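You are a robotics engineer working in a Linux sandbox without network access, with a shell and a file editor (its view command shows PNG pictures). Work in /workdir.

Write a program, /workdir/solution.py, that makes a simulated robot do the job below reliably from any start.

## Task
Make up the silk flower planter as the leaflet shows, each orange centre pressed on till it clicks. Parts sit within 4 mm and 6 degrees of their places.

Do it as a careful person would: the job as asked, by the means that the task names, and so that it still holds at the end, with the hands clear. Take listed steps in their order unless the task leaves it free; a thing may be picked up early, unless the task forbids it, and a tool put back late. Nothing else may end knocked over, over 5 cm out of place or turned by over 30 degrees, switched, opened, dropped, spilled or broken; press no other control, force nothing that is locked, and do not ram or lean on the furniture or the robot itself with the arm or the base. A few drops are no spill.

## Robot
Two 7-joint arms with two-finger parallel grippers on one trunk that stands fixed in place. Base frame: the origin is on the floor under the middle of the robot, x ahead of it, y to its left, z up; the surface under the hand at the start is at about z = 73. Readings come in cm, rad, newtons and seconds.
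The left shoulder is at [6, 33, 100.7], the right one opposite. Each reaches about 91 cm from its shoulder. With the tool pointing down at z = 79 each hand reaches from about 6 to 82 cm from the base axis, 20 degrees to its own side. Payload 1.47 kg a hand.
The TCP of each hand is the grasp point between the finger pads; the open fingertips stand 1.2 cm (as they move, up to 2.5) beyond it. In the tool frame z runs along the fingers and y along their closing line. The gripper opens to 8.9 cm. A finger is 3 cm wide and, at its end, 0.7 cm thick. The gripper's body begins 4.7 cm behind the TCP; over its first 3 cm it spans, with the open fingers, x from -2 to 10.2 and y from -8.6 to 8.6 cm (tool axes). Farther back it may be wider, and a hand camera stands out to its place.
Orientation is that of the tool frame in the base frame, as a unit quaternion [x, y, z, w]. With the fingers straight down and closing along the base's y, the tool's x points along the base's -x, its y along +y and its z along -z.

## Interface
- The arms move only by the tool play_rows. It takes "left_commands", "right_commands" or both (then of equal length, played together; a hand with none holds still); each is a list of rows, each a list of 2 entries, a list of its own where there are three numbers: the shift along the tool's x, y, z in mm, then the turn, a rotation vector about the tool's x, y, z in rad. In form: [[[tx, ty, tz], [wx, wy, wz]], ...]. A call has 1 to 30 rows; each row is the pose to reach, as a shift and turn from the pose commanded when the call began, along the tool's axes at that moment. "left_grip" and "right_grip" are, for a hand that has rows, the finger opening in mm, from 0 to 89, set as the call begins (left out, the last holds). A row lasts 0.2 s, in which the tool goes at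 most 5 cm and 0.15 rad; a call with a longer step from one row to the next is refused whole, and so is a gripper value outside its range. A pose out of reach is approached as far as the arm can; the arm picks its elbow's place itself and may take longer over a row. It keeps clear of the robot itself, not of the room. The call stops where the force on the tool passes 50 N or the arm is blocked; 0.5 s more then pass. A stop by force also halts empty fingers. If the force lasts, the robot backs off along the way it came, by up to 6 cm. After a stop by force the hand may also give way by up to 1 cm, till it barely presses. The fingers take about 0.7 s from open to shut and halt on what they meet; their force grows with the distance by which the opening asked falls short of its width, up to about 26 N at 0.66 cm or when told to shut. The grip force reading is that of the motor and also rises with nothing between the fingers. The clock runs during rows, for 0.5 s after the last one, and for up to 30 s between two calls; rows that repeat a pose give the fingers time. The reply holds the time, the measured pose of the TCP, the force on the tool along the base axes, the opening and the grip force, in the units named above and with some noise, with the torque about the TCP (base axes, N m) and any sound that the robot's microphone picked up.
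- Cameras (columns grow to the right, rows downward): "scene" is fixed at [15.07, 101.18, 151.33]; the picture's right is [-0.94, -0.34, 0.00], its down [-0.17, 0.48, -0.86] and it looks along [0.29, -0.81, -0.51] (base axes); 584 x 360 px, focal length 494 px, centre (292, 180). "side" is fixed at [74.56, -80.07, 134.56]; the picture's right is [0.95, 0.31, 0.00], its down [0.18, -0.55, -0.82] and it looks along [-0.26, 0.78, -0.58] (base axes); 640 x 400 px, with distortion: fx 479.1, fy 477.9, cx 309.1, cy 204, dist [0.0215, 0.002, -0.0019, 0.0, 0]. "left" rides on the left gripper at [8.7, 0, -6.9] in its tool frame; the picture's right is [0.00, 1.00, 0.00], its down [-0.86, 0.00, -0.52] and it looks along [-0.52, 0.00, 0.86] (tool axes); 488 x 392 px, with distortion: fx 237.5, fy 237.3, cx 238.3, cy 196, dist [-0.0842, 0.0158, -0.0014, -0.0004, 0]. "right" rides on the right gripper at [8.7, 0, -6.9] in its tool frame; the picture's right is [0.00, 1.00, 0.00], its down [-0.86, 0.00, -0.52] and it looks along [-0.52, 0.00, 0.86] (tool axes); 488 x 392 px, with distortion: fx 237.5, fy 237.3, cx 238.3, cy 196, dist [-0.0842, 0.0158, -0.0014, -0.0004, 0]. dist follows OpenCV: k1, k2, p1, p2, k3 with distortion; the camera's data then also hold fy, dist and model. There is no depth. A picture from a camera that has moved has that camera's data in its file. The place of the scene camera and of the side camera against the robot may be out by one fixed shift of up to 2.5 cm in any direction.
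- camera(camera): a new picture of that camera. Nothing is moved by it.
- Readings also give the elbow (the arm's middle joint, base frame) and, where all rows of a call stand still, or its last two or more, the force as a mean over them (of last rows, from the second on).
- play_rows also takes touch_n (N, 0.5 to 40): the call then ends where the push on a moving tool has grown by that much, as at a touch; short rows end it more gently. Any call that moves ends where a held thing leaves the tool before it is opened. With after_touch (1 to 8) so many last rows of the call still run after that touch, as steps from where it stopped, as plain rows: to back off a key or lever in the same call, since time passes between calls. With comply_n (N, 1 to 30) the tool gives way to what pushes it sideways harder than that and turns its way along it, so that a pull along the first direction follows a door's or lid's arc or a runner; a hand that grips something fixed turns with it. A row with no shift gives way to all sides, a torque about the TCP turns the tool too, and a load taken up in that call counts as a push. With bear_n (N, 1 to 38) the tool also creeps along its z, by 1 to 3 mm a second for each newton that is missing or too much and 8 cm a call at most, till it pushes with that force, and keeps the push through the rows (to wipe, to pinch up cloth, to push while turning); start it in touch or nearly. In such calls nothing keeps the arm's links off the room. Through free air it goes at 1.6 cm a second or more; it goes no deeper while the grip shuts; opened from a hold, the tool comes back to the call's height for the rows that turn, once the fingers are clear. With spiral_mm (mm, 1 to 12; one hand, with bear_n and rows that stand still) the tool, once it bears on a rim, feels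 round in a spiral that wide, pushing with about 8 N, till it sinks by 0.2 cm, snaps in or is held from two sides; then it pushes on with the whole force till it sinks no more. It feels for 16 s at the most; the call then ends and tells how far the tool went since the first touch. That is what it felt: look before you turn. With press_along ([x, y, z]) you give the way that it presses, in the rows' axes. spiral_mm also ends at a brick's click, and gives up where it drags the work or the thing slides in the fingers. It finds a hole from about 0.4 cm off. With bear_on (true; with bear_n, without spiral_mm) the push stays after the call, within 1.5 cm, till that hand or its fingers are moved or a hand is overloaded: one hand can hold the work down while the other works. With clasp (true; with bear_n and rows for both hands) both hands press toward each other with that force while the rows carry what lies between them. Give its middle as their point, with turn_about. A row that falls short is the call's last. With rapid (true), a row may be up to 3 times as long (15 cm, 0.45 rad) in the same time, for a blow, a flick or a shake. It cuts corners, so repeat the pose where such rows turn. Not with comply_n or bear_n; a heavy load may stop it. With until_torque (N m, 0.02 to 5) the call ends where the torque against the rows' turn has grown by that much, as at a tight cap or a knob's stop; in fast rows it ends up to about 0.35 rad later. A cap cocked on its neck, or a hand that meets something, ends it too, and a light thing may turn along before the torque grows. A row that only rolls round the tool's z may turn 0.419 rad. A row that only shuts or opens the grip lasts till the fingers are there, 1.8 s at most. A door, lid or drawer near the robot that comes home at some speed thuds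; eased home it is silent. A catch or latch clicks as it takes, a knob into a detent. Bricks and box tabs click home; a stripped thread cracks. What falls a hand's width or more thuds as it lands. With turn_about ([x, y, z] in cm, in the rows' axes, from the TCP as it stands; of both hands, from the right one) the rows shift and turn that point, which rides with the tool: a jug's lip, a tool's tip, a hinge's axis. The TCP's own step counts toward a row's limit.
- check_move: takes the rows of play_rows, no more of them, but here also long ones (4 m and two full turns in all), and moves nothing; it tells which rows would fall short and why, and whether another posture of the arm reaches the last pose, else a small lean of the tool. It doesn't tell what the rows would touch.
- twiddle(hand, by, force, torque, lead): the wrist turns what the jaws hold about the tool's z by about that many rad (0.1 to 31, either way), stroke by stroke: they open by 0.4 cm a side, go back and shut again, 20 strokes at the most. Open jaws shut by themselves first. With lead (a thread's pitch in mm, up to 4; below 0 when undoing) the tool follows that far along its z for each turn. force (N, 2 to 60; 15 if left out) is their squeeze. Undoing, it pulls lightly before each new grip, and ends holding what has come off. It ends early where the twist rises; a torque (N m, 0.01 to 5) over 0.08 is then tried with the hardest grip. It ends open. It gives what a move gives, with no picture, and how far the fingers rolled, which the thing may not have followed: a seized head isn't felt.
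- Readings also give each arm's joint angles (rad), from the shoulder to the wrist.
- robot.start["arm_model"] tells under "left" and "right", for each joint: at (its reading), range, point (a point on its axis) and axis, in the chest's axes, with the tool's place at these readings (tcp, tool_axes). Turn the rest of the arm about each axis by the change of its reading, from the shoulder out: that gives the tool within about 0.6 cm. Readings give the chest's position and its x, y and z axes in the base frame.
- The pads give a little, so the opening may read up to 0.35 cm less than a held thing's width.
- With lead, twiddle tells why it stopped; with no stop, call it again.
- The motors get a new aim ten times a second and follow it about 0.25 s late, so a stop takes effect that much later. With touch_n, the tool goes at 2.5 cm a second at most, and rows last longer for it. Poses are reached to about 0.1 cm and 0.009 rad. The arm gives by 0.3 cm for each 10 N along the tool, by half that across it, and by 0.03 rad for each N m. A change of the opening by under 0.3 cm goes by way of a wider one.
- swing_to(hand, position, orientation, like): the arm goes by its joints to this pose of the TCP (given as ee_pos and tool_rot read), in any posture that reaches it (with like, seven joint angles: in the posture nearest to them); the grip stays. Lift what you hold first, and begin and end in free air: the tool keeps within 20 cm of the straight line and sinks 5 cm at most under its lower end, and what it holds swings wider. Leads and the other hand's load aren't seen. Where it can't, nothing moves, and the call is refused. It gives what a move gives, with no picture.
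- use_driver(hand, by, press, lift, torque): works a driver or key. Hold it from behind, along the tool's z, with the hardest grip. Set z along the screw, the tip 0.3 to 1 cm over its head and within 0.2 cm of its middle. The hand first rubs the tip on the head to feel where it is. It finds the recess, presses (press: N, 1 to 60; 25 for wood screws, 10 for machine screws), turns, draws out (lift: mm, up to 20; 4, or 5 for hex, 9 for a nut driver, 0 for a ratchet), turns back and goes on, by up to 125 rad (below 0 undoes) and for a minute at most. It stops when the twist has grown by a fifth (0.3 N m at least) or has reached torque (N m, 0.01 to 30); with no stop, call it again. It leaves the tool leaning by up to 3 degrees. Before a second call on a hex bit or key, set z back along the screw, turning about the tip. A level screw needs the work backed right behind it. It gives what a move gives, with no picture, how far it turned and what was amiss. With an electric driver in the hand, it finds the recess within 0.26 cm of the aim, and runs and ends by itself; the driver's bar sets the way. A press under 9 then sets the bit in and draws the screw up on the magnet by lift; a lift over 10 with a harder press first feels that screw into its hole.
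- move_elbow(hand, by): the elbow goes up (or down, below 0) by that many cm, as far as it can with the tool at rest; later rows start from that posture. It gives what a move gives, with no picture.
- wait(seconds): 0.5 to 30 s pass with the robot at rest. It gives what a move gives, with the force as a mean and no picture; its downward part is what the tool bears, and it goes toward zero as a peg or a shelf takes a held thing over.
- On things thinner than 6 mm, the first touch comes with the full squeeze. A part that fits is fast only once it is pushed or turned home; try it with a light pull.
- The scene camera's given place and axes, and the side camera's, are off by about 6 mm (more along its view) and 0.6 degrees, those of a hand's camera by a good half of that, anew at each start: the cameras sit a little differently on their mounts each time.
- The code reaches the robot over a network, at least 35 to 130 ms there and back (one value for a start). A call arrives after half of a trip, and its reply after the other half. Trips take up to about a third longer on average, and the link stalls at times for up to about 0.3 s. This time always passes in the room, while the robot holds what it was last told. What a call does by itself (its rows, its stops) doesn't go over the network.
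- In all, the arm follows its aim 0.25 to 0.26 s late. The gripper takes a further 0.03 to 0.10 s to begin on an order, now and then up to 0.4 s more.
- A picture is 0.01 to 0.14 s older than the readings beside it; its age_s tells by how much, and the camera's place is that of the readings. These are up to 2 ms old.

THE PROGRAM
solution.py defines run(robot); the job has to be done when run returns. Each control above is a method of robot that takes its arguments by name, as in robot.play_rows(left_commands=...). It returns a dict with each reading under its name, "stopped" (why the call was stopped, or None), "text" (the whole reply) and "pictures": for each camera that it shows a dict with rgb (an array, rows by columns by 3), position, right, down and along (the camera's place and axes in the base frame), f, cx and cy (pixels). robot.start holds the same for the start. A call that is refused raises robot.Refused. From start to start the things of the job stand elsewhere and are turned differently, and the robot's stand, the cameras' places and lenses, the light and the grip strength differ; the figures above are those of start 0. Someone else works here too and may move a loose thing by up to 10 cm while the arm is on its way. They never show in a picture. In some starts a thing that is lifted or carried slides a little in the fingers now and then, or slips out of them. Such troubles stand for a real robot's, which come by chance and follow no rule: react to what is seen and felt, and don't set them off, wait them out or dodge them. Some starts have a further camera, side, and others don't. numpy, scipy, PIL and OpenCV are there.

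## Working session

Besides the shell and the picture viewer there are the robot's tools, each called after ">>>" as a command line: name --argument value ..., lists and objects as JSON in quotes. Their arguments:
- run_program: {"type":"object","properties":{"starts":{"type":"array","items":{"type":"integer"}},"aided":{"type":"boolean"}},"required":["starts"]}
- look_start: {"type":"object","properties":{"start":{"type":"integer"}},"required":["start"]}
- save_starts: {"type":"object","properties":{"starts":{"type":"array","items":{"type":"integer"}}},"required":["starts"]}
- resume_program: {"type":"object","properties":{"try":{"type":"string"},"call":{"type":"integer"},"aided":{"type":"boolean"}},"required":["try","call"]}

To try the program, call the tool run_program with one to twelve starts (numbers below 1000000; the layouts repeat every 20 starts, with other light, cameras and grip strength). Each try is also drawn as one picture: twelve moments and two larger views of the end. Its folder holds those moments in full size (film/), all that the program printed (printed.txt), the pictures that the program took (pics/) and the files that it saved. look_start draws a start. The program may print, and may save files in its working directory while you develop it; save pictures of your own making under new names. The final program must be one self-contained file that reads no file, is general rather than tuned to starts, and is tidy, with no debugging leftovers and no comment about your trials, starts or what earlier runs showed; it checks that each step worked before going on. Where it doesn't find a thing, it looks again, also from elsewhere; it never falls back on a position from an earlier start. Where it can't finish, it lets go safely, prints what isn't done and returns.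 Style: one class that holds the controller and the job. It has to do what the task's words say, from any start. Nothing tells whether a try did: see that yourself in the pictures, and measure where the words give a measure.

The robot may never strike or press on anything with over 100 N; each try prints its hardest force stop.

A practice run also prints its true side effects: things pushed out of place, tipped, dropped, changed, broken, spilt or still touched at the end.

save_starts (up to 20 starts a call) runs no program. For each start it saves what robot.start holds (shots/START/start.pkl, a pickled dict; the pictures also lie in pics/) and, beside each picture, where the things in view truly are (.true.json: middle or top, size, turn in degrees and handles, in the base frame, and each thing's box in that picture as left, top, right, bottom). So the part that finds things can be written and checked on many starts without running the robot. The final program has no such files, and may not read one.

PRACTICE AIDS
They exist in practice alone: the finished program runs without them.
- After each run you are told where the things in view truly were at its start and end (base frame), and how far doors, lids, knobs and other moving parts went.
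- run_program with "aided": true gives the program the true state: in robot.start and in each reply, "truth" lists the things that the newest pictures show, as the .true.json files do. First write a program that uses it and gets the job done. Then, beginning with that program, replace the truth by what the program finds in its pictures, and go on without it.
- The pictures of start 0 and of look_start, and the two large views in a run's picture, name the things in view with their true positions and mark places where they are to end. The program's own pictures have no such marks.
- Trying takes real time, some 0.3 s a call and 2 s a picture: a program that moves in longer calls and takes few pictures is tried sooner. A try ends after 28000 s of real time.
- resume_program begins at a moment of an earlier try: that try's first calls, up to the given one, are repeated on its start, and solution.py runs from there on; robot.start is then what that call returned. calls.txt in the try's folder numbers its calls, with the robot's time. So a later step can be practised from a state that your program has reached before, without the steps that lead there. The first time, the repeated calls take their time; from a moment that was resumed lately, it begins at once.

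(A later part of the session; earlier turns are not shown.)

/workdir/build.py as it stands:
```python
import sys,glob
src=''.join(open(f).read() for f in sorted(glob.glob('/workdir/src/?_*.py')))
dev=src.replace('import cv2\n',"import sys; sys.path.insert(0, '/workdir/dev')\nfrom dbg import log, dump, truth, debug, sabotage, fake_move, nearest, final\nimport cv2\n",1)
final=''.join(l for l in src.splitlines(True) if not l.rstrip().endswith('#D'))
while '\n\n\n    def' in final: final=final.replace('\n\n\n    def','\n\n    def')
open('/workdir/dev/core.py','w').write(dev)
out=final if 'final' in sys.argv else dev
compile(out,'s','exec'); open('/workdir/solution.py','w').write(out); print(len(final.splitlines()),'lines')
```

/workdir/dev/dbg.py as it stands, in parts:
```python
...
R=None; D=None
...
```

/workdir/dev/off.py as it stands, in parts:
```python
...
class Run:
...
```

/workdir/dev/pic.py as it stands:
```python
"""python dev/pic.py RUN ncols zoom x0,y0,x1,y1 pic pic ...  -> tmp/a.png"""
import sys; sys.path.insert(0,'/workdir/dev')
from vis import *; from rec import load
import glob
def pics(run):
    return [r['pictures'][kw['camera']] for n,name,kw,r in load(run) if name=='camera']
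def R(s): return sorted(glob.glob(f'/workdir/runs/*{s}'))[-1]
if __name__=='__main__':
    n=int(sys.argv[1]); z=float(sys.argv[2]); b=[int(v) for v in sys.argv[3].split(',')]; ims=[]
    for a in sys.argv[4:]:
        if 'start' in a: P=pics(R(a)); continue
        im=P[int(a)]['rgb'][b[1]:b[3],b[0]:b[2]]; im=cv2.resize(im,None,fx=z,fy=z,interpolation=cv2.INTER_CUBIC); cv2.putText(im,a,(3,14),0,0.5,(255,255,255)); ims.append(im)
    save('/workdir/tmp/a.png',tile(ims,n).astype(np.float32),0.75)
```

```bash
cd /workdir && cat src/g_hand.py
```

```text
    # ---------------------------------------------------------------- handling

    def foot(self):
        """Where the held part's foot is."""
        at, axes = self.tool(self.hand)
        return at + axes @ self.held.foot

    def load(self):
        """Points that fill the held part's room, in the tool's frame."""
        bulk = KINDS[self.held.part.kind].bulk
        return self.held.foot + np.vstack(np.linspace(bulk, bulk.mean(0), 4)) @ self.held.axes.T

    def lose(self, part, reason):
        part.lost, part.hole = True, None
        raise RuntimeError(f"the {part.colour} {part.kind} {reason}")

    def check_hold(self):
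        """Makes sure that what the hand took is still in its fingers."""
        if self.held and self.opening() < 0.65 * self.held.shut + 0.35 * self.held.width:
            part = self.held.part
            part.at, self.held = self.foot(), None
            self.lose(part, "slipped out of the fingers")

    def shifted(self):
        """Whether the fingers' opening tells that the held part has turned in them."""
        self.check_hold()
        return abs(self.opening() - self.held.width) > (0.45 if self.held.part.kind in HUBS else 0.13)

    def inspect(self, part, grip, yaw):
        """Looks at a standing part from near by and notes just where it is."""
        form = KINDS[part.kind]
        tall = part.kind == "stem"
        views = self.look(part.at + form.level * UP, yaw + 45 * SIDE[self.hand] * tall, 24, 17 + 4 * tall,
                          self.terrain(), max(grip.opening, 5.0), grip.pitch)
        if views:
            seen = self.measure(part, views)
            log('  inspect', part.kind, (seen.at - part.at).round(2), round(wrapped(bearing(seen.axes[:, 0]) - bearing(part.axes[:, 0])), 1), round(seen.overlap, 2))  #D
            if seen.overlap < (0.4 if part.moves > 3 or tall else 0.6):
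                part.moves += 1
                self.lose(part, "is not where it was")
            part.at, part.axes = seen.at, seen.axes

    def pick(self, part, grip):
        """Takes a part up."""
        self.use(grip.hand)
        terrain = self.surroundings(part)
        if self.standing(part):
            self.inspect(part, grip, self.grasp(part, grip, terrain)[1][3])
        cost, pose = self.grasp(part, grip, terrain)
        if not np.isfinite(cost):
            raise RuntimeError(f"there is no room for the fingers at the {part.kind}")
        log('  grasp', pose.round(1), round(cost, 1))  #D
        top = np.vstack(self.pieces(part, whole=True))[:, 2].max()
        above = raised(pose, max(top + 1.0 - pose[2] + fingertip(grip.width), 1.5))
        self.travel(above, grip.opening, [pose])
        self.settle(above)
        view = self.photograph()
        log('  last look', round(self.share(part, view, part.colour), 2), round(self.share(part, view, "table"), 2))  #D
        if self.share(part, view, "table") > 0.5 + self.share(part, view, part.colour):
            self.lose(part, "is not where it was")
        if not any(other.hole for other in self.parts) and self.planter_amiss(view):
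            log('  DOUBT AT PICK')  #D
            if self.follow_planter():
                raise RuntimeError("the planter has been moved")
            self.travel(above, grip.opening, [pose])
            self.settle(above)
        there = self.slide(pose, 0.35, touch=4)
        if not there and self.tool(self.hand)[0][2] < pose[2] + 0.1:
            there, pose = True, raised(pose, 0.1)
        if there:
            self.settle(pose)
            there = self.set_fingers(grip.shut)
        empty = self.opening() < grip.shut + 0.15
        if not there or empty or abs(self.opening() - grip.width) > 0.42:
            log('  BAD GRASP', there, self.opening())  #D
            if not there or not empty:
                self.shunned[self.hand].append(pose)
            self.set_fingers(grip.opening)
            self.slide(above)
            self.lose(part, "could not be gripped")
        at, axes = self.tool(self.hand)
        foot = (part.at - at) @ axes * [1, 0, 1] + [0, GRIP_SHIFT, 0]
        axes = tool_axes(pose[3:]).T @ part.axes
        form = KINDS[part.kind]
        low = min(([x, 0, fingertip(grip.width)] - foot) @ axes[:, 2] for x in (-1.5, 1.5))
        self.held = Record(part=part, hand=self.hand, foot=foot, axes=axes, pitch=upright_pitch(axes[:, 2]),
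                           turn=grip.turn * (not grip.wing), width=self.opening(), opening=grip.opening, shut=grip.shut,
                           sure=self.standing(part), drop=max(form.drop, PLANTER_TOP + 0.5 - form.seat - low))
        self.slide(raised(pose, 3.0), 0.8)
        self.check_hold()

    def let_go(self, hole=None, wider=0.8):
        """Opens the fingers and lifts them clear of the part."""
        held = self.held
        part, form = held.part, KINDS[held.part.kind]
        at, axes = self.tool(self.hand)
        top = max((at + self.load() @ axes.T)[:, 2].max(), self.entry(part.kind) if hole else 0)
        part.at = np.r_[self.foot()[:2], self.table + (form.seat if hole else 0)]
        part.axes, part.hole, part.hemmed = spin(self.pose[self.hand][3] + held.turn), hole, False
        self.held = None
        self.set_fingers(min(held.width + wider, FULL_OPENING))
        self.slide(raised(self.pose[self.hand], max(top + 1.2 + fingertip(held.width) - at[2], 2.0)), 1.0)

    def release_pitch(self):
        """The pitch at which to put the held part down: upright if the hand can lean so far.

        Else a flat part is tipped far enough to fall on to its foot, and a tall one is laid on its side.
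        """
        pitch = self.held.pitch
        utmost = np.clip(pitch, *RELEASE_PITCHES)
        if utmost == pitch or self.held.part.kind in HUBS:
            return utmost
        return np.clip(pitch - 90 * np.sign(pitch), min(FALLEN_PITCHES), max(FALLEN_PITCHES))

    def resting_pose(self, pitch, rise):
        """A pose that has the held part over a roomy spot near the planter, best where both hands can take it again."""
        held = self.held
        part, load = held.part, self.load()
        body = load @ tool_axes([0, pitch, 0]).T
        base = np.r_[(body.max(0) + body.min(0))[:2] / 2, body[:, 2].min()]
        hold = Record(pitch=pitch, foot=base @ tool_axes([0, pitch, 0]))
        level = [np.zeros(MAP_SHAPE)] * 2
        rise += max(self.shortfall(level, self.poses_for(hold, np.zeros(3))[:1], held.opening, 0)[0], 0) + 0.1
        terrain = self.terrain(extra=self.flowers())
        room = ndimage.distance_transform_edt(self.bare & (terrain[0] <= self.table + 0.01)) * MAP_CELL
        spots = np.array([(x, y, self.table) for x in np.arange(27, 64, 1.5) for y in np.arange(-39, 40, 1.5)])
        spots = spots[room[cells(spots)] > min(np.linalg.norm((body - base)[:, :2], axis=1).max(), 4.3) + 0.5]
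        spots = spots[np.linalg.norm(spots - part.at, axis=1) > 4]
        worth = np.minimum(room[cells(spots)], 7.0 if pitch == held.pitch else 10.0)
        worth -= 0.1 * np.linalg.norm(spots[:, :2] - [self.planter.at[0] - 16, 0], axis=1)
        lying = pitch != held.pitch and part.kind not in HUBS
        grips = [grip for grip in self.grips(part.kind) if not grip.pitch and (lying or not grip.turn)]
        options = []
        for index in np.argsort(-worth)[:400:2]:
            poses = self.poses_for(hold, spots[index] + rise * UP)
            cost, pose = self.best_pose(self.hand, poses, terrain, (held.width, held.opening), 3.5, load=load)
            if np.isfinite(cost) and len(options) < 60:
                axes = tool_axes(pose[3:])
                there = Record(kind=part.kind, hole=None, hemmed=False, at=pose[:3] + axes @ held.foot if lying else spots[index],
                               axes=axes @ held.axes if lying else spin(pose[3] + held.turn))
                again = [min(self.grasp(there, grip, terrain)[0], 20 if lying else 6) for grip in grips]
                options.append((cost - worth[index] + (min(again) if lying else sum(again)), pose))
        return min(options, key=lambda option: option[0])[1] if options else None

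    def set_down(self):
        """Puts the held part on the table, as upright as the hand can turn it."""
        held = self.held
        pitch = self.release_pitch()
        for rise in (0, 1.5, 3.0):
            pose = self.resting_pose(pitch, rise)
            if pose is not None:
                break
        else:
            raise RuntimeError(f"there is no room to set the {held.part.kind} down")
        log('  set down', pose.round(1), 'part pitch', round(held.pitch), 'rise', round(rise, 1))  #D
        self.travel(raised(pose, 1.2), then=[pose])
        self.slide(raised(pose, -0.4), 0.1, touch=2.5)
        self.check_hold()
        self.let_go(wider=0.8 if pitch == held.pitch else 2.5)
        held.part.moves += 1
        held.part.lost = not held.sure or rise > 0

    def feel_in(self, pose, target):
        """Lowers the held part to the pose, or so far in that it will sink home by itself. Returns whether it did.

        Each touch short of that tells where the opening is not, and on a hole's chamfer, how far off it is.
        """
        kind = self.held.part.kind
        form = KINDS[kind]
        rest = self.table + form.seat + self.held.drop
        grid = np.stack(np.meshgrid(*[np.arange(-0.7, 0.71, 0.025)] * 2, indexing="ij"), -1)
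        prior = np.exp(-np.linalg.norm(grid @ spin(pose[3])[:2, :2] / [0.15, 0.1], axis=-1))
        catch = 0.08 if kind in PICKS else 0.14
        level, shoulder, misses = self.entry(kind), self.table + STEM_SHOULDER, []
        threaded = shoulder - 0.6 if kind == "leaf" else level - (1.3 if kind in PICKS else 0.6)
        self.heard = ""
        for _ in range(18 if kind in (*PICKS, "leaf") else 10):
            belief = prior.copy()
            if misses:
                off = np.array([np.linalg.norm(grid - miss[:2], axis=-1) for miss in misses])
                belief *= np.prod(1 - 0.9 * np.exp(-(off / catch) ** 4), axis=0)
                if kind in PICKS:
                    rims = np.array(misses)[:, 2, None, None] + np.maximum(0.35 - off, 0)
                    belief *= np.prod(0.05 + np.exp(-0.5 * ((rims - rims.mean(0)) / 0.06) ** 2), axis=0)
            shift = grid[np.unravel_index(ndimage.gaussian_filter(belief, 0.7 * catch / 0.025).argmax(), belief.shape)]
            trial = pose + np.r_[shift, 0, 0, 0, 0]
            self.settle(raised(trial, level - rest + 0.45))
            if kind == "leaf" and level == self.entry(kind) and self.slide(raised(trial, shoulder - rest + 0.45), 0.15, touch=2.5):
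                level, catch, misses = shoulder, 0.1, []
                self.settle(raised(trial, level - rest + 0.45))
            if not self.reading["stopped"]:
                self.slide(raised(trial, -0.3 * (not self.held.drop)), 0.12, touch=5 if kind in PICKS else 2.5)
            foot = self.foot()
            log('  probe', shift.round(2), 'foot', (foot - target)[:2].round(2), 'over seat', round(foot[2] - rest, 2), 'over entry', round(foot[2] - self.entry(kind), 2), self.heard)  #D
            if kind == "centre" and foot[2] < level - 0.25 and self.press_home(trial):
                return True
            self.check_hold()
            if kind != "centre" and foot[2] < threaded:
                return True
            if foot[2] < level - 0.8:
                catch, level, misses = 0.08, foot[2], []
            misses.append(np.r_[(foot - target)[:2], foot[2]])
            self.slide(raised(self.pose[self.hand], 0.5))
            if self.shifted():
                break
        self.slide(raised(trial, self.entry(kind) - rest + 1.5), 0.5)
        self.check_hold()
        return False

    def press_home(self, pose):
        """Presses the held centre down, harder each time and at last with a higher grip. Returns whether it clicked."""
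        for force in (12, 17, 22, 22):
            if "snap" in self.heard:
                break
            self.slide(raised(pose, -0.9), 0.06, touch=force)
            log('  push', force, round(self.foot()[2] - self.table - KINDS["centre"].seat, 2), self.heard)  #D
            if "snap" not in self.heard:
                self.slide(raised(pose, 0.05))
                if force > 20 and self.foot()[2] < self.entry("centre"):
                    self.set_fingers(self.held.width + 0.6)
                    self.slide(raised(pose, 0.2))
                    self.set_fingers(self.held.shut)
        return "snap" in self.heard

    def planter_amiss(self, view):
        """Whether the view shows something foreign where the planter's moss should be, or moss beyond its ends."""
        x, y = np.mgrid[-3:3.1:0.5, -16:16.1:0.5]
        points = self.planter.at + np.dstack([x, y, np.full_like(x, PLANTER_TOP)]) @ spin(self.planter.yaw).T
        in_sight = self.sample(view, view.open, points)
        table, moss, *colours = (self.sample(view, self.mask(view, colour), points) for colour in ("table", "moss", *COLOURS))
        foreign = in_sight - np.max([moss, *colours], axis=0) + 3 * table
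        inside = abs(y) <= 11
        return foreign[inside].sum() > 0.2 * in_sight[inside].sum() or moss[abs(y) > 13].sum() > 30

    def follow_planter(self):
        """Looks anew where the planter and its flowers stand. Returns whether any of them has moved."""
        terrain = self.terrain(extra=[self.planter.at + revolved((16, 0), (16, 17))])
        top = self.planter.at + PLANTER_TOP * UP
        views = [view for yaw in (0, 50, 110) for view in self.look(top, yaw * SIDE[self.hand], 24, 36, terrain, None)]
        placed, moved = [part for part in self.parts if part.hole], False
        for at, across in [*self.mossy(views), *self.mossy(views, 1.0), *self.mossy(views, 2.0)][:1]:
            turn = wrapped(across - self.planter.yaw, 180)
            log('  moss', (at - self.planter.at).round(2), round(turn, 1))  #D
            if 1.5 < np.linalg.norm(at - self.planter.at) + abs(turn) / 5 < 25:
                log('  PLANTER MOVED', (at - self.planter.at).round(1), round(turn, 1))  #D
                for part in placed:
                    part.at, part.axes = at + spin(turn) @ (part.at - self.planter.at), spin(turn) @ part.axes
                self.planter, moved = Record(at=at, yaw=self.planter.yaw + turn), True
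        for flower in filter(None, map(self.built, FLOWERS)):
            seen = max((self.measure(part, views) for part in flower), key=lambda seen: seen.overlap)
            shift = (seen.at - flower[0].at) * [1, 1, 0]
            log('  STEM', seen.kind, shift.round(2), round(seen.overlap, 2), nearest(self, seen))  #D
            if seen.overlap > 0.5 and (moved or np.linalg.norm(shift) > 0.3):
                moved = True
                for part in flower:
                    part.at = part.at + shift
        return moved

    def slip(self, view):
        """How far the held part's foot shows from where it should be, as far as the view tells that."""
        kind, foot, axes = self.held.part.kind, self.foot(), self.tool(self.hand)[1]
        if kind in PICKS:
            across = np.linspace(-1.1, 1.1, 89)
            points = foot + np.linspace(0.4, 1.4, 11)[:, None, None] * UP + across[:, None] * axes[:, 1]
            stick = self.sample(view, self.mask(view, "green"), points).mean(0)
            return 0.85 * axes[:, 1] * (across @ stick / stick.sum() if 0.28 < stick.mean() < 0.46 else 0)
        if kind not in HUBS:
            return np.zeros(3)
        guess = foot + HUBS[kind][0] * UP
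        middle, unround = self.round_middle(view, guess, *HUBS[kind][1:], 0.3)
        if kind == "leaf":
            ahead = heading(self.pose[self.hand][3])
            return 0.8 * ahead * ((middle - guess) @ ahead) * (unround < 0.55)
        return (middle - guess) * (unround < 0.3)

    def install(self, holes, doubting=True):
        """Puts the held part in the one of these holes that it reaches best, or leaves it in the hand."""
        held = self.held
        kind, form = held.part.kind, KINDS[held.part.kind]
        settings = [(*self.setting(kind, held, hole, self.terrain(self.built(hole))), hole) for hole in holes]
        cost, pose, hole = min(settings, key=lambda setting: setting[0])
        if not np.isfinite(cost) or abs(held.pitch) > 70:
            return
        log('  setting', hole, pose.round(1), round(cost, 1))  #D
        self.travel(raised(pose, self.hover(kind) - self.table - form.seat - held.drop), then=[pose])
        if self.shifted():
            raise RuntimeError(f"the {kind} has shifted in the fingers")
        view = self.photograph()
        dump('hover', part=held.part, job=self)  #D
        if doubting and self.planter_amiss(view):
            log('  DOUBT')  #D
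            self.follow_planter()
            return self.install(holes, False)
        if kind in PICKS:
            target, unround = self.round_middle(view, self.hole(hole), 0.6, 1.15, 0.45)
            log('  ring', (target - self.hole(hole)).round(2), round(unround, 2))  #D
            target = self.hole(hole) if unround > 0.3 else target
        else:
            target = min(self.built(hole), key=lambda part: part.at[2]).at
        slip = self.slip(view)
        log('  slip', (slip @ spin(pose[3])).round(2), 'w', self.opening())  #D
        held.foot = held.foot + slip @ self.tool(self.hand)[1]
        pose[:3] += (target - self.hole(hole)) * [1, 1, 0] - slip
        if not self.feel_in(pose, target):
            if doubting and self.follow_planter():
                return self.install(holes, False)
            held.sure = False
            raise RuntimeError(f"the {kind} would not go into its place")
        self.let_go(hole)
        held.part.at[:2], held.part.moves = target[:2], 0
        self.shunned = {hand: [] for hand in SIDE}
        truth(self, hole)  #D
        dump('after', part=held.part, job=self)  #D

    def straighten(self, part, error):
        """Turns a leaf pair or the bow into line with the planter by pushing on its wings with the open fingers."""
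        away = wrapped(self.planter.yaw, 180)
        level, half_width = WING_EDGES[part.kind]
        opening, back = (5.2, 2.6) if abs(error) < 25 else (3.4, 4.2)
        edge = part.at + level * UP - (half_width + back) * heading(away)
        poses = []
        for pitch in (45, -45, 52, -52, 38, -38):
            angles = (away + 180 * (pitch < 0), pitch, 0)
            end = [np.sign(pitch) * 1.5 - 0.6 / np.sin(np.radians(pitch)), 0, fingertip(opening)]
            poses.append(np.r_[edge - tool_axes(angles) @ end, angles])
        terrain = self.terrain([part])
        ways = [(*self.best_pose(hand, poses, terrain, (opening,), 3.0, np.arange(6) // 2 + 0.5 * (hand != self.hand)), hand)
                for hand in SIDE]
        cost, start, hand = min(ways, key=lambda way: way[0])
        part.moves += 1 if np.isfinite(cost) else 4
        log('  STRAIGHTEN', part.kind, part.hole, round(error, 1), hand, start, round(cost, 1))  #D
        if not np.isfinite(cost):
            return
        self.use(hand)
        forward, sideways = np.r_[heading(away), 0, 0, 0], np.r_[heading(away + 90), 0, 0, 0]
        self.travel(raised(start, 1.5), opening, [start])
        self.slide(start, 0.4, touch=2.5)
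        if abs(error) < 55:
            self.settle(start + 0.3 * forward)
            self.slide(start + (back + 0.12) * forward, 0.12, touch=2.5)
        elif self.slide(start + (back - 1.4) * forward, 0.2, touch=2.5):
            self.slide(start + (back - 1.4) * forward - 4.5 * np.sign(error) * sideways, 0.2, touch=2.5)
        self.slide(self.pose[hand] - back * forward, 0.5)
        self.slide(raised(self.pose[hand], 2.0))
```

```bash
cd /workdir && cat > tmp/t60.py <<'EOF'
import glob,re,collections
tot=collections.Counter(); sl=collections.Counter()
for f in sorted(glob.glob('runs/0*/log.txt')):
    L=open(f).read().split('\n')
    sab=any('SABOT' in l.upper() for l in L)
    cur=None
    for i,l in enumerate(L):
        m=re.match(r'PLAN (\w+) (\[.*?\]) \[(.*?)\] (\w+) (-?\d+) (-?\d+)',l)
        if m:
            kind,pitch,turn=m[1],int(m[5]),int(m[6])
            t='wing' if kind=='leaf' and abs(pitch)>=31 and turn!=90 and m[2]=='[]' else 'ends' if turn==90 else 'hub'
            cur=(kind,t,pitch,turn,m[3]); tot[kind,t]+=1
            if t=='wing':
                w=[re.search(r' w ([\d.]+)',x)[1] for x in L[i:i+30] if "_grip': 21.5" in x][:1]
                end=[x for x in L[i+1:i+40] if x.startswith(('MISHAP','PLAN'))][:1]
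                print(f[5:-8],cur,w,end[0][:50] if end else '')
        if 'slipped out' in l and not sab:
            sl[cur[:2]]+=1; print('   SLIP',f[5:-8],cur)
print(tot); print(sl)
EOF
python tmp/t60.py | cut -c1-170; grep -c . runs/025_start1241/log.txt; grep -i -m3 "sabot\|DROP" runs/025_start1241/log.txt
```

```text
   SLIP 016_start487 ('leaf', 'hub', -8, 0, '41.3 36.  73. ')
   SLIP 016_start487 ('leaf', 'hub', 0, 0, '48.1 14.9 73. ')
   SLIP 016_start487 ('leaf', 'ends', 0, 90, '47.3 12.8 73.9')
018_start507 ('leaf', 'wing', 31, -38, '68.  32.1 72.9') [] PLAN leaf ['pink'] [48.  14.9 72.9] right 0 0
   SLIP 018_start507 ('calyx', 'hub', 8, 0, '51.3 33.3 72.9')
020_start609 ('leaf', 'wing', -45, 38, '81.5 25.2 73. ') [] PLAN leaf ['pink'] [43.5 -1.6 73. ] left 0 0
021_start1029 ('leaf', 'wing', -45, 38, '81.5 25.2 73. ') [] MISHAP the green leaf slipped out of the fingers
021_start886 ('leaf', 'wing', -38, 12, '64.8 25.5 73.1') [] MISHAP the green leaf slipped out of the fingers
025_start1409 ('leaf', 'wing', -45, 38, '81.4 25.2 73. ') ['2.52'] MISHAP the green leaf slipped out of the fingers
   SLIP 026_start1448 ('centre', 'hub', 0, 0, '49.4 -0.1 73.1')
   SLIP 026_start1492 ('calyx', 'hub', 0, 0, '35.4 24.4 72.9')
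027_start1549 ('leaf', 'wing', -38, 38, '81.5 25.2 72.9') ['2.44'] MISHAP the green leaf slipped out of the fingers
   SLIP 027_start1549 ('leaf', 'wing', -38, 38, '81.5 25.2 72.9')
027_start1570 ('leaf', 'wing', -31, 0, '76.4 20.4 73. ') ['2.42'] PLAN leaf ['yellow'] [39.   1.6 73. ] right 0 0
027_start1626 ('leaf', 'wing', -45, 12, '64.7 25.5 73. ') ['2.4'] PLAN leaf ['pink'] [35.9 13.5 73. ] left 0 0
Counter({('leaf', 'hub'): 221, ('stem', 'hub'): 204, ('large', 'hub'): 197, ('calyx', 'hub'): 196, ('centre', 'hub'): 194, ('small', 'hub'): 188, ('bow', 'hub'): 62, ('le
Counter({('leaf', 'hub'): 2, ('calyx', 'hub'): 2, ('leaf', 'ends'): 1, ('centre', 'hub'): 1, ('leaf', 'wing'): 1})
260
SABOTAGE bow [-3.4 -0.9  7.8] -11
```

```bash
cd /workdir && for r in 020_start609 021_start1029 021_start886 025_start1409 027_start1570 027_start1626 018_start507; do echo "== $r"; grep -n -A22 "^PLAN leaf \[\] .* left -\?[345][0-9] " runs/$r/log.txt | grep -v "pic\|n1 \[" | awk '/last look/{p=1} p' | head -9 | cut -c1-190; done
```

```text
== 020_start609
270-  last look 0.88 0.0
271-  #267 t474 l n7 [77.75, 25.43, 76.1] F [0.3, 0.5, -0.1] w 4.18 {'touch_n': 4}  
275-  #271 t478 l n6 [77.85, 25.21, 79.0] F [-0.3, -0.1, -0.8] w 2.38   
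276-  set down [ 44.7   1.6  76.1  70.  -45.    0. ] part pitch -45 rise 0
277-  #273 t488 l n24 [44.72, 1.75, 77.11] F [0.2, 0.3, 0.2] w 2.38   
278-  #274 t492 l n17 [44.77, 1.48, 76.04] F [0.2, 0.3, 0.3] w 2.38 {'touch_n': 2.5} stopped in row 14 (left hand): touch;  
279-  #275 t493 l n3 [44.72, 1.55, 76.02] F [-0.5, -0.5, -0.5] w 3.16 {'left_grip': 31.799999999999997}  
280-  #276 t495 l n5 [44.9, 1.65, 78.12] F [0.1, -0.8, -0.6] w 3.16   
281-PLAN leaf ['pink'] [43.5 -1.6 73. ] left 0 0
== 021_start1029
263-  last look 0.95 0.0
264-  #268 t500 l n7 [77.62, 25.34, 75.96] F [0.9, 0.1, 0.2] w 4.18 {'touch_n': 4}  
266-  #270 t503 l n6 [77.64, 25.22, 77.24] F [0.9, 0.0, 0.5] w 0.0  stopped in row 4 (left hand): the held thing left the tool; the commanded pose is now the measured one 
267-MISHAP the green leaf slipped out of the fingers
268-  #272 t508 l n20 [66.6, 23.41, 93.01] F [0.0, -0.1, 1.3] w 8.88 {'left_grip': 89.0}  
269-  #273 t510 l n6 [73.89, 21.94, 96.1] F [-0.3, -0.7, 0.0] w 8.88 {'left_grip': 89.0}  
271-  #276 t512 l n5 [75.24, 21.12, 97.93] F [-0.4, -0.4, 0.3] w 8.88 {'left_grip': 89.0}  
273-  #279 t517 l n23 [71.94, 24.55, 97.41] F [-0.2, -0.1, 0.6] w 8.88 {'left_grip': 89.0}  
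275-  #282 t523 l n20 [73.44, 22.68, 93.37] F [0.2, 0.3, 0.7] w 8.88 {'left_grip': 89.0}  
== 021_start886
321-  last look 1.0 0.0
322-  #311 t569 l n6 [64.97, 29.23, 76.01] F [-0.3, 1.4, -0.1] w 3.58 {'touch_n': 4}  
324-  #313 t572 l n6 [64.97, 29.15, 78.95] F [-0.3, 0.4, 0.3] w 2.39   
325-  set down [ 37.7  15.2  76.3  30.  -38.    0. ] part pitch -38 rise 0
326-  #315 t576 l n6 [49.21, 24.55, 79.53] F [-0.5, -0.3, -0.2] w 2.39   
327-  #316 t578 l n3 [49.25, 24.75, 80.05] F [-0.2, 0.9, 0.1] w 2.39   
328-  #317 t579 l n4 [49.26, 24.62, 79.98] F [0.1, 0.6, -0.6] w 2.39   
329-SABOTAGE leaf [-7.5 17.2  4.7] -11
330-  #318 t580 l n3 [49.26, 24.62, 79.98] F [-0.8, -0.2, 0.0] w 3.86 {'left_grip': 38.9}  
== 025_start1409
391-  last look 0.91 0.0
392-  #385 t696 l n7 [77.88, 25.39, 75.97] F [0.9, 0.1, -0.3] w 4.21 {'touch_n': 4}  
393-  #386 t698 l n3 [77.88, 25.38, 75.97] F [0.4, 1.2, 1.1] w 2.52 {'left_grip': 21.5}  
394-  #387 t700 l n6 [77.89, 25.36, 79.02] F [0.7, -0.3, -0.3] w 2.52   
395-  set down [ 43.6  -0.3  76.1  60.  -45.    0. ] part pitch -45 rise 0
396-  #389 t707 l n10 [55.16, 16.59, 81.81] F [-0.5, -0.6, -0.9] w 2.46   
397-  #390 t708 l n3 [55.3, 16.51, 82.62] F [-0.5, 0.3, 0.0] w 2.46   
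398-  #391 t710 l n6 [55.31, 16.52, 82.73] F [-0.3, 0.7, 0.5] w 2.46   
399-SABOTAGE leaf [-2.8 13.7  8.2] -23
== 027_start1570
278-  last look 0.99 0.0
279-  #276 t502 l n6 [73.39, 20.53, 76.12] F [0.4, -0.6, -0.1] w 3.37 {'touch_n': 4}  
280-  #277 t503 l n3 [73.39, 20.54, 76.13] F [-0.6, -0.6, 0.0] w 2.42 {'left_grip': 21.5}  
281-  #278 t505 l n6 [73.41, 20.54, 79.03] F [0.6, 0.0, -0.3] w 2.42   
282-  set down [ 41.9   2.5  76.2  20.  -31.    0. ] part pitch -31 rise 0
283-  #280 t516 l n30 [41.95, 2.49, 77.87] F [-0.9, -0.1, -0.4] w 2.42   
284-  #281 t517 l n2 [41.97, 2.51, 77.55] F [-1.0, -0.4, -0.1] w 2.42   
285-  #282 t521 l n17 [41.99, 2.55, 75.93] F [1.4, 0.1, 1.6] w 2.42 {'touch_n': 2.5}  
286-  #283 t522 l n3 [41.95, 2.56, 75.92] F [-0.1, -0.2, 0.6] w 3.24 {'left_grip': 32.199999999999996}  
== 027_start1626
362-  last look 1.0 0.0
363-  #352 t602 l n7 [64.94, 29.06, 75.86] F [-0.9, -0.2, -0.1] w 3.58 {'touch_n': 4}  
368-  #357 t606 l n3 [64.83, 29.01, 75.95] F [-0.3, -0.2, -0.2] w 2.4 {'left_grip': 21.5}  
369-  #358 t608 l n6 [64.88, 29.09, 78.98] F [0.8, 0.1, 0.4] w 2.4   
370-  set down [ 39.1  15.2  76.1  30.  -45.    0. ] part pitch -45 rise 0
371-  #360 t616 l n20 [39.19, 15.09, 77.34] F [0.5, -0.4, 0.2] w 2.4   
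372-  #361 t620 l n17 [39.02, 15.12, 75.84] F [0.1, -1.4, 0.0] w 2.4 {'touch_n': 2.5} stopped in row 16 (left hand): touch;  
373-  #362 t621 l n3 [38.98, 15.06, 75.81] F [-0.8, 0.1, -0.5] w 3.16 {'left_grip': 32.0}  
374-  #363 t622 l n5 [39.0, 15.2, 77.96] F [-0.1, 0.5, 0.5] w 3.16   
== 018_start507
```

```bash
cd /workdir && sed -n 285,295p runs/027_start1549/calls.txt | cut -c1-200; cat > tmp/t61.py <<'EOF'
import sys; sys.path.insert(0,'/workdir/dev')
from off import *
r=Run('027_start1549')
for n,nm,kw,res in r.L:
    if 287<=n<=292: print(n,nm,{k:(np.round(np.array(v).reshape(-1,6),3)[:10].tolist() if 'commands' in k and n==291 else v if 'commands' not in k else len(v)) for k,v in kw.items()}, res.get('text','')[-300:] if n==291 else '')
    if n==291: rows=kw['left_commands']
open('/workdir/tmp/probe.py','w').write('''
import numpy as np
from scipy.spatial.transform import Rotation as R
ROWS=%r
def run(robot):
    def show(tag):
        r=robot.camera(camera="left"); r2=robot.wait(seconds=0.5)
        print(tag,r2["left_ee_pos"],r2["left_grip_width"],r2["left_ft_force"],[(t.get("name"),t.get("middle")) for t in r.get("truth",[]) if "leaf" in str(t)][:2])
    show("start")
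    p0=np.zeros(3); R0=R.identity()
    for k in range(8):
        p=np.array(ROWS[k][0]); Rk=R.from_rotvec(ROWS[k][1])
        r=robot.play_rows(left_commands=[[R0.inv().apply(p-p0).tolist(),(R0.inv()*Rk).as_rotvec().tolist()]])
        p0,R0=p,Rk
        print(r["stopped"]); show(k)
        if r["stopped"]: break
'''%(np.array(rows).tolist(),))
EOF
python tmp/t61.py; cp tmp/probe.py solution.py
```

```text
285 565.1 s play_rows
286 565.9 s play_rows
287 566.8 s play_rows
288 568.5 s play_rows
289 570.3 s play_rows
290 575.3 s check_move
291 577.4 s play_rows
292 578.6 s play_rows
293 579.1 s check_move
294 583.5 s play_rows
295 583.7 s camera
287 play_rows {'left_commands': 1} 
288 play_rows {'left_commands': 3, 'left_grip': 21.5} 
289 play_rows {'left_commands': 6} 
290 check_move {'left_commands': 14} 
291 play_rows {'left_commands': [[16.473, 0.725, -20.98, 0.001, 0.001, -0.0], [-2.522, 11.589, -36.225, 0.001, 0.001, -0.0], [-21.517, 22.453, -51.47, 0.001, 0.001, -0.0], [-40.511, 33.316, -66.715, 0.001, 0.001, -0.0], [-49.867, 56.282, -74.465, -0.059, 0.001, 0.075], [-59.223, 79.248, -82.216, -0.118, 0.001, 0.151], [-68.578, 102.214, -89.966, -0.177, 0.001, 0.227], [-77.934, 125.18, -97.716, -0.236, 0.001, 0.303], [-87.29, 148.146, -105.466, -0.296, 0.001, 0.379], [-96.645, 171.112, -113.216, -0.355, 0.001, 0.455]]} 
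292 play_rows {'left_commands': 3} 
```

>>> resume_program --try "027_start1549" --call 289 --aided true

```text
start 1549: the program ran to its end; ended at 578 s after 26 calls; force stops 0; side effects: flo leaves1 is still touched; picture: runs/028_start1549/film.png
truly, at the start (base frame, cm): flower planter middle [59.3, -1.0, 75.4], turned -90.0 degrees; flower stem middle [47.4, 19.1, 80.0], turned -63.0 degrees; leaf pair middle [48.6, 2.7, 73.7], turned -31.0 degrees; flower calyx middle [52.2, 29.8, 73.5], turned 138.0 degrees; large pink petal cup middle [72.8, -28.8, 74.0], turned -180.0 degrees; small pink petal cup middle [65.2, -30.5, 74.0], turned 125.0 degrees; flower stem middle [50.8, 20.9, 80.0], turned -63.0 degrees; leaf pair middle [81.4, 25.2, 73.7], turned 8.0 degrees; flower calyx middle [60.7, 17.9, 73.5], turned -48.0 degrees; large yellow petal cup middle [47.9, -13.2, 74.0], turned -148.0 degrees; small yellow petal cup middle [52.1, -22.5, 74.0], turned 123.0 degrees; flower stem middle [54.1, 22.6, 80.0], turned -63.0 degrees; leaf pair middle [60.4, 31.4, 73.7], turned 10.0 degrees; flower calyx middle [35.4, 18.7, 73.5], turned -170.0 degrees; large purple petal cup middle [66.1, -18.7, 74.0], turned -97.0 degrees; small purple petal cup middle [42.5, -23.5, 74.0], turned -98.0 degrees
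truly, at the end (base frame, cm): flower planter middle [59.3, -1.0, 75.4], turned -90.0 degrees; flower stem middle [60.1, 7.8, 81.0], turned -102.0 degrees; leaf pair middle [60.1, -1.1, 80.8], turned -78.0 degrees; flower calyx middle [52.2, 29.8, 73.5], turned 138.0 degrees; large pink petal cup middle [72.8, -28.8, 74.0], turned -180.0 degrees; small pink petal cup middle [65.2, -30.5, 74.0], turned 125.0 degrees; flower stem middle [60.1, -1.1, 81.0], turned -61.0 degrees; leaf pair middle [64.3, 18.9, 79.7], turned -14.0 degrees; flower calyx middle [60.7, 17.9, 73.5], turned -48.0 degrees; large yellow petal cup middle [47.9, -13.2, 74.0], turned -148.0 degrees; small yellow petal cup middle [52.1, -22.5, 74.0], turned 123.0 degrees; flower stem middle [60.1, -9.8, 81.0], turned -62.0 degrees; leaf pair middle [60.8, 31.7, 73.7], turned 5.0 degrees; flower calyx middle [35.4, 18.7, 73.5], turned -170.0 degrees; large purple petal cup middle [66.1, -18.7, 74.0], turned -97.0 degrees; small purple petal cup middle [42.5, -23.5, 74.0], turned -98.0 degrees
start [78.21, 25.16, 78.91] 2.44 [-0.4, -0.8, 0.4] [('leaf pair', None), ('leaf pair', None)]
None
0 [78.17, 25.08, 81.59] 2.44 [0.6, 0.2, -0.8] [('leaf pair', None), ('leaf pair', None)]
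None
1 [75.56, 25.42, 81.68] 2.44 [0.7, -1.2, 0.2] [('leaf pair', None), ('leaf pair', None)]
None
2 [72.8, 25.6, 81.61] 2.44 [0.1, -0.9, 0.7] [('leaf pair', None), ('leaf pair', None)]
None
3 [70.05, 25.96, 81.78] 2.44 [-0.2, 0.4, -0.4] [('leaf pair', None), ('leaf pair', None)]
None
4 [67.87, 24.7, 81.92] 2.44 [-0.4, -0.9, -0.5] [('leaf pair', None), ('leaf pair', None)]
None
5 [65.79, 23.39, 81.95] 2.44 [0.4, 0.0, -0.4] [('leaf pair', None), ('leaf pair', None)]
None
6 [63.64, 21.84, 82.02] 2.44 [0.7, 0.9, -0.1] [('leaf pair', None), ('leaf pair', None)]
None
7 [61.37, 20.42, 82.05] 2.44 [-0.1, 0.0, 0.1] [('leaf pair', None), ('leaf pair', None)]
```

```bash
cd /workdir && ls runs/028_start1549/pics/*.png | head -20; python - <<'EOF'
import glob,cv2,numpy as np
fs=sorted(glob.glob('/workdir/runs/028_start1549/pics/*left.png'))
ims=[cv2.resize(cv2.imread(f)[150:330,130:350],None,fx=2,fy=2,interpolation=cv2.INTER_CUBIC) for f in (fs[-9],fs[-6],fs[-1])]
cv2.imwrite('/workdir/tmp/a.png',np.clip(np.hstack(ims)*1.4,0,255).astype(np.uint8))
EOF
```

```text
runs/028_start1549/pics/331_left.png
runs/028_start1549/pics/335_left.png
runs/028_start1549/pics/338_left.png
runs/028_start1549/pics/341_left.png
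runs/028_start1549/pics/344_left.png
runs/028_start1549/pics/347_left.png
runs/028_start1549/pics/350_left.png
runs/028_start1549/pics/353_left.png
runs/028_start1549/pics/356_left.png
```

View /workdir/tmp/a.png

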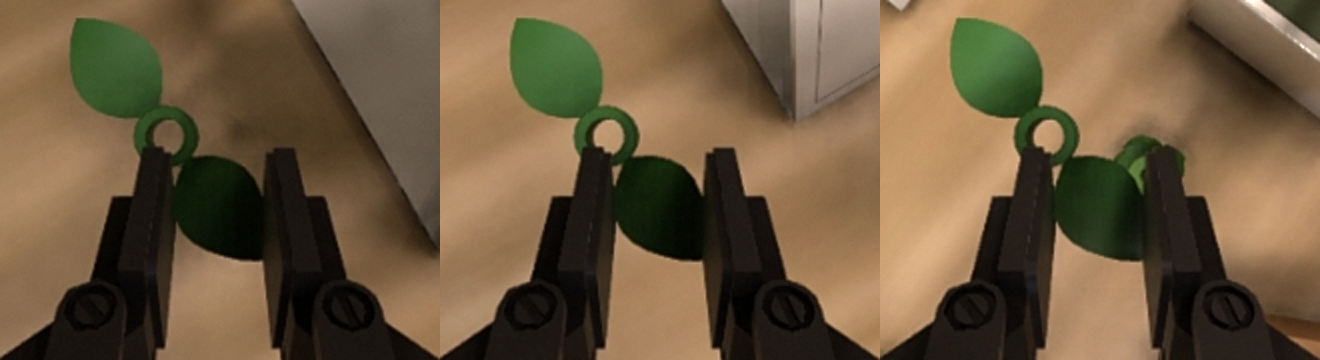

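```bash
cd /workdir && python - <<'EOF'
s=open('tmp/probe.py').read()
s=s[:s.index('    show("start")')]+'''    import time
    time.sleep(5)
    r=robot.play_rows(left_commands=[[x[0],x[1]] for x in ROWS]); print(r["stopped"]); show("end")
'''
open('solution.py','w').write(s)
EOF
```

```text
(no output)
```

>>> resume_program --try "027_start1549" --call 289 --aided true

```text
start 1549: the program ran to its end; ended at 572 s after 3 calls; force stops 0; side effects: flo leaves1 is still touched; picture: runs/029_start1549/film.png
truly, at the start (base frame, cm): flower planter middle [59.3, -1.0, 75.4], turned -90.0 degrees; flower stem middle [47.4, 19.1, 80.0], turned -63.0 degrees; leaf pair middle [48.6, 2.7, 73.7], turned -31.0 degrees; flower calyx middle [52.2, 29.8, 73.5], turned 138.0 degrees; large pink petal cup middle [72.8, -28.8, 74.0], turned -180.0 degrees; small pink petal cup middle [65.2, -30.5, 74.0], turned 125.0 degrees; flower stem middle [50.8, 20.9, 80.0], turned -63.0 degrees; leaf pair middle [81.4, 25.2, 73.7], turned 8.0 degrees; flower calyx middle [60.7, 17.9, 73.5], turned -48.0 degrees; large yellow petal cup middle [47.9, -13.2, 74.0], turned -148.0 degrees; small yellow petal cup middle [52.1, -22.5, 74.0], turned 123.0 degrees; flower stem middle [54.1, 22.6, 80.0], turned -63.0 degrees; leaf pair middle [60.4, 31.4, 73.7], turned 10.0 degrees; flower calyx middle [35.4, 18.7, 73.5], turned -170.0 degrees; large purple petal cup middle [66.1, -18.7, 74.0], turned -97.0 degrees; small purple petal cup middle [42.5, -23.5, 74.0], turned -98.0 degrees
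truly, at the end (base frame, cm): flower planter middle [59.3, -1.0, 75.4], turned -90.0 degrees; flower stem middle [60.1, 7.8, 81.0], turned -102.0 degrees; leaf pair middle [60.1, -1.1, 80.8], turned -78.0 degrees; flower calyx middle [52.2, 29.8, 73.5], turned 138.0 degrees; large pink petal cup middle [72.8, -28.8, 74.0], turned -180.0 degrees; small pink petal cup middle [65.2, -30.5, 74.0], turned 125.0 degrees; flower stem middle [60.1, -1.1, 81.0], turned -61.0 degrees; leaf pair middle [44.9, -2.3, 74.9], turned -72.0 degrees; flower calyx middle [60.7, 17.9, 73.5], turned -48.0 degrees; large yellow petal cup middle [47.9, -13.2, 74.0], turned -148.0 degrees; small yellow petal cup middle [52.1, -22.5, 74.0], turned 123.0 degrees; flower stem middle [60.1, -9.8, 81.0], turned -62.0 degrees; leaf pair middle [60.8, 31.7, 73.7], turned 5.0 degrees; flower calyx middle [35.4, 18.7, 73.5], turned -170.0 degrees; large purple petal cup middle [66.1, -18.7, 74.0], turned -97.0 degrees; small purple petal cup middle [42.5, -23.5, 74.0], turned -98.0 degrees
None
end [44.56, 1.0, 77.3] 2.44 [-0.1, -0.4, -0.4] [('leaf pair', None), ('leaf pair', None)]
```

```bash
cd /workdir && python build.py >/dev/null; sed -n 281,292p runs/020_start609/log.txt | cut -c1-150 | grep -v "#"; sed -n 399,440p runs/025_start1409/log.txt | grep -v "#" | cut -c1-150 | head; grep -n "def measure" -A32 src/c_see.py; grep -n "def travel" -B1 -A50 src/b_move.py; grep -n "def slide" -A16 src/b_move.py
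```

```text
PLAN leaf ['pink'] [43.5 -1.6 73. ] left 0 0
  inspect leaf [ 1.46 -0.6   0.  ] 32.8 0.75
  grasp [ 45.   -2.2  75.6 102.8   0.    0. ] 0.6
  last look 0.9 0.0
SABOTAGE leaf [-2.8 13.7  8.2] -23
MISHAP the green leaf slipped out of the fingers
  BLOB leaf [57.  15.4 75.1] 1024 3
  WAYS [(0, 0.0, None, 0.78), (180, 1.2, None, 0.73), (72, 0.9, None, 0.56), (0, 0.0, None, 0.78), (8, 0.2, None, 0.81)]
  FOUND leaf [57.6 16.  73. ] tilt 0 None 0.78 TRUE ([0.1, 0.0], -0.5, 'yaw', np.float64(-73.0), 'tilt', 8)
MISHAP the green leaf could not be taken to its place
  BLOB leaf [56.7 15.4 74.5] 743 3
  WAYS [(0, 0.0, None, 0.77), (180, 1.2, None, 0.72), (72, 0.9, None, 0.55), (0, 0.0, None, 0.77), (8, 0.2, None, 0.81)]
  FOUND leaf [57.7 16.  73.2] tilt 8 None 0.81 TRUE ([0.0, 0.1], -0.5, 'yaw', np.float64(-73.0), 'tilt', 8)
PLAN leaf [] [57.7 16.  73.2] left 0 0
218:    def measure(self, part, views, margin=0.8, turn=0):
219-        """Fits a part's place, and its yaw if it has one, to the views. Returns the fitted copy."""
220-        long = part.kind in LENGTHS
221-
222-        def pose(values):
223-            return part.at + [values[0], values[1], 0], spin(turn + 10 * values[2] if long else 0) @ part.axes
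224-
225-        best, overlaps = self.fit(part, views, lambda values: self.pieces(part, *pose(values)),
226-                                  [margin / 3] * 2 + [0.5] * long, margin)
227-        at, axes = pose(best)
228-        return Record(**{**vars(part), "at": at, "axes": axes, "overlap": np.percentile(overlaps, 65)})
229-
230-    def share(self, part, view, colour):
231-        """How much of the place where a part should be shows this colour, or NaN if that is out of sight."""
232-        piece = self.pieces(part)[0]
233-        points = (0.4 * piece.mean(0) + 0.6 * piece)[None]
234-        in_sight = self.sample(view, view.open, points).sum()
235-        return self.sample(view, self.mask(view, colour), points).sum() / in_sight if in_sight > 2 else np.nan
236-
134-
135:    def travel(self, goal, opening=None, then=()):
136-        if not self.try_travel(goal, opening, then):
137-            raise RuntimeError(f"the {self.hand} arm has no way to {goal[:3].round()}")
138-
139-    def swivelled(self):
140-        """Whether the working arm's elbow has wandered so far round that its joints may reach their ends."""
141-        return abs(self.reading[self.hand + "_joint angles"][2]) > 0.9
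142-
143-    def swing_home(self):
144-        """Lifts the working hand and swings the arm by its joints into its posture of rest, if need be from higher up."""
145-        hand = self.hand
146-        at, axes = REST[hand][:3], tool_axes(REST[hand][3:])
147-        for height in (102, 105, 108, 111):
148-            if self.pose[hand][2] < height:
149-                self.slide(raised(self.pose[hand], height - self.pose[hand][2]), 3.0)
150-            try:
151-                self.reading = self.robot.swing_to(hand=hand, position=(at + self.offsets[hand]).tolist(), like=list(REST_JOINTS),
152-                                                   orientation=Rotation.from_matrix(axes).as_quat().tolist())
153-            except self.robot.Refused:
154-                log('  SWING REFUSED')  #D
155-                continue
156-            at, axes = self.tool(hand) if self.reading["stopped"] else (at, axes)
157-            self.pose[hand], self.aim[hand] = np.r_[at, tool_angles(axes)], (at, axes)
158-            return
159-        raise RuntimeError(f"the {hand} arm has no way to its rest")
160-
161-    def park(self):
162-        """Takes the working hand to rest, if need be by way of a pose nearer to its shoulder."""
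163-        hand, pose = self.hand, self.pose[self.hand]
164-        if not self.try_travel(REST[hand], FULL_OPENING):
165-            outward = heading(bearing(pose[:3] - SHOULDER[hand]))
166-            self.try_travel(np.r_[(SHOULDER[hand] + 42 * outward)[:2], 104, pose[3], 0, 0])
167-            self.swing_home()
168-        elif self.swivelled():
169-            self.swing_home()
170-
171-    def use(self, hand):
172-        """Makes this the working hand, in a good posture and with the other at rest out of its way."""
173-        if hand != self.hand or self.swivelled():
174-            self.park()
175-        self.hand = hand
176-
177-    @staticmethod
178-    def stretch(hand, poses):
179-        """Distance from the shoulder to the wrist joint at each pose."""
180-        fingers = tool_axes(poses[..., 3:])[..., 2]
181-        span = SHOULDER[hand] - poses[..., :3] + 24.7 * fingers
182-        along = np.sum(span * fingers, axis=-1)
183-        return np.hypot(along, np.sqrt(np.sum(span * span, axis=-1) - along ** 2) - 7.6)
184-
185-    @staticmethod
94:    def slide(self, pose, stride=1.5, opening=None, touch=None):
95-        """Goes straight to a pose near by. Returns False if the hand was stopped."""
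96-        return self.play(self.steps([pose], stride), opening, touch)
97-
98-    def settle(self, pose):
99-        """Homes in on a pose in free air."""
100-        for _ in range(4):
101-            error = (self.tool(self.hand)[0] - pose[:3]) * [1, 1, 0.4]
102-            if np.linalg.norm(error) < 0.08 and np.allclose(self.pose[self.hand], pose):
103-                return
104-            self.slide(pose, 0.4)
105-
106-    def set_fingers(self, opening):
107-        return self.play(np.array([self.pose[self.hand]] * 3), opening)
108-
109-    def feasible(self, poses, then):
110-        """Asks the robot whether the working hand can go through these poses and then through some more."""
```

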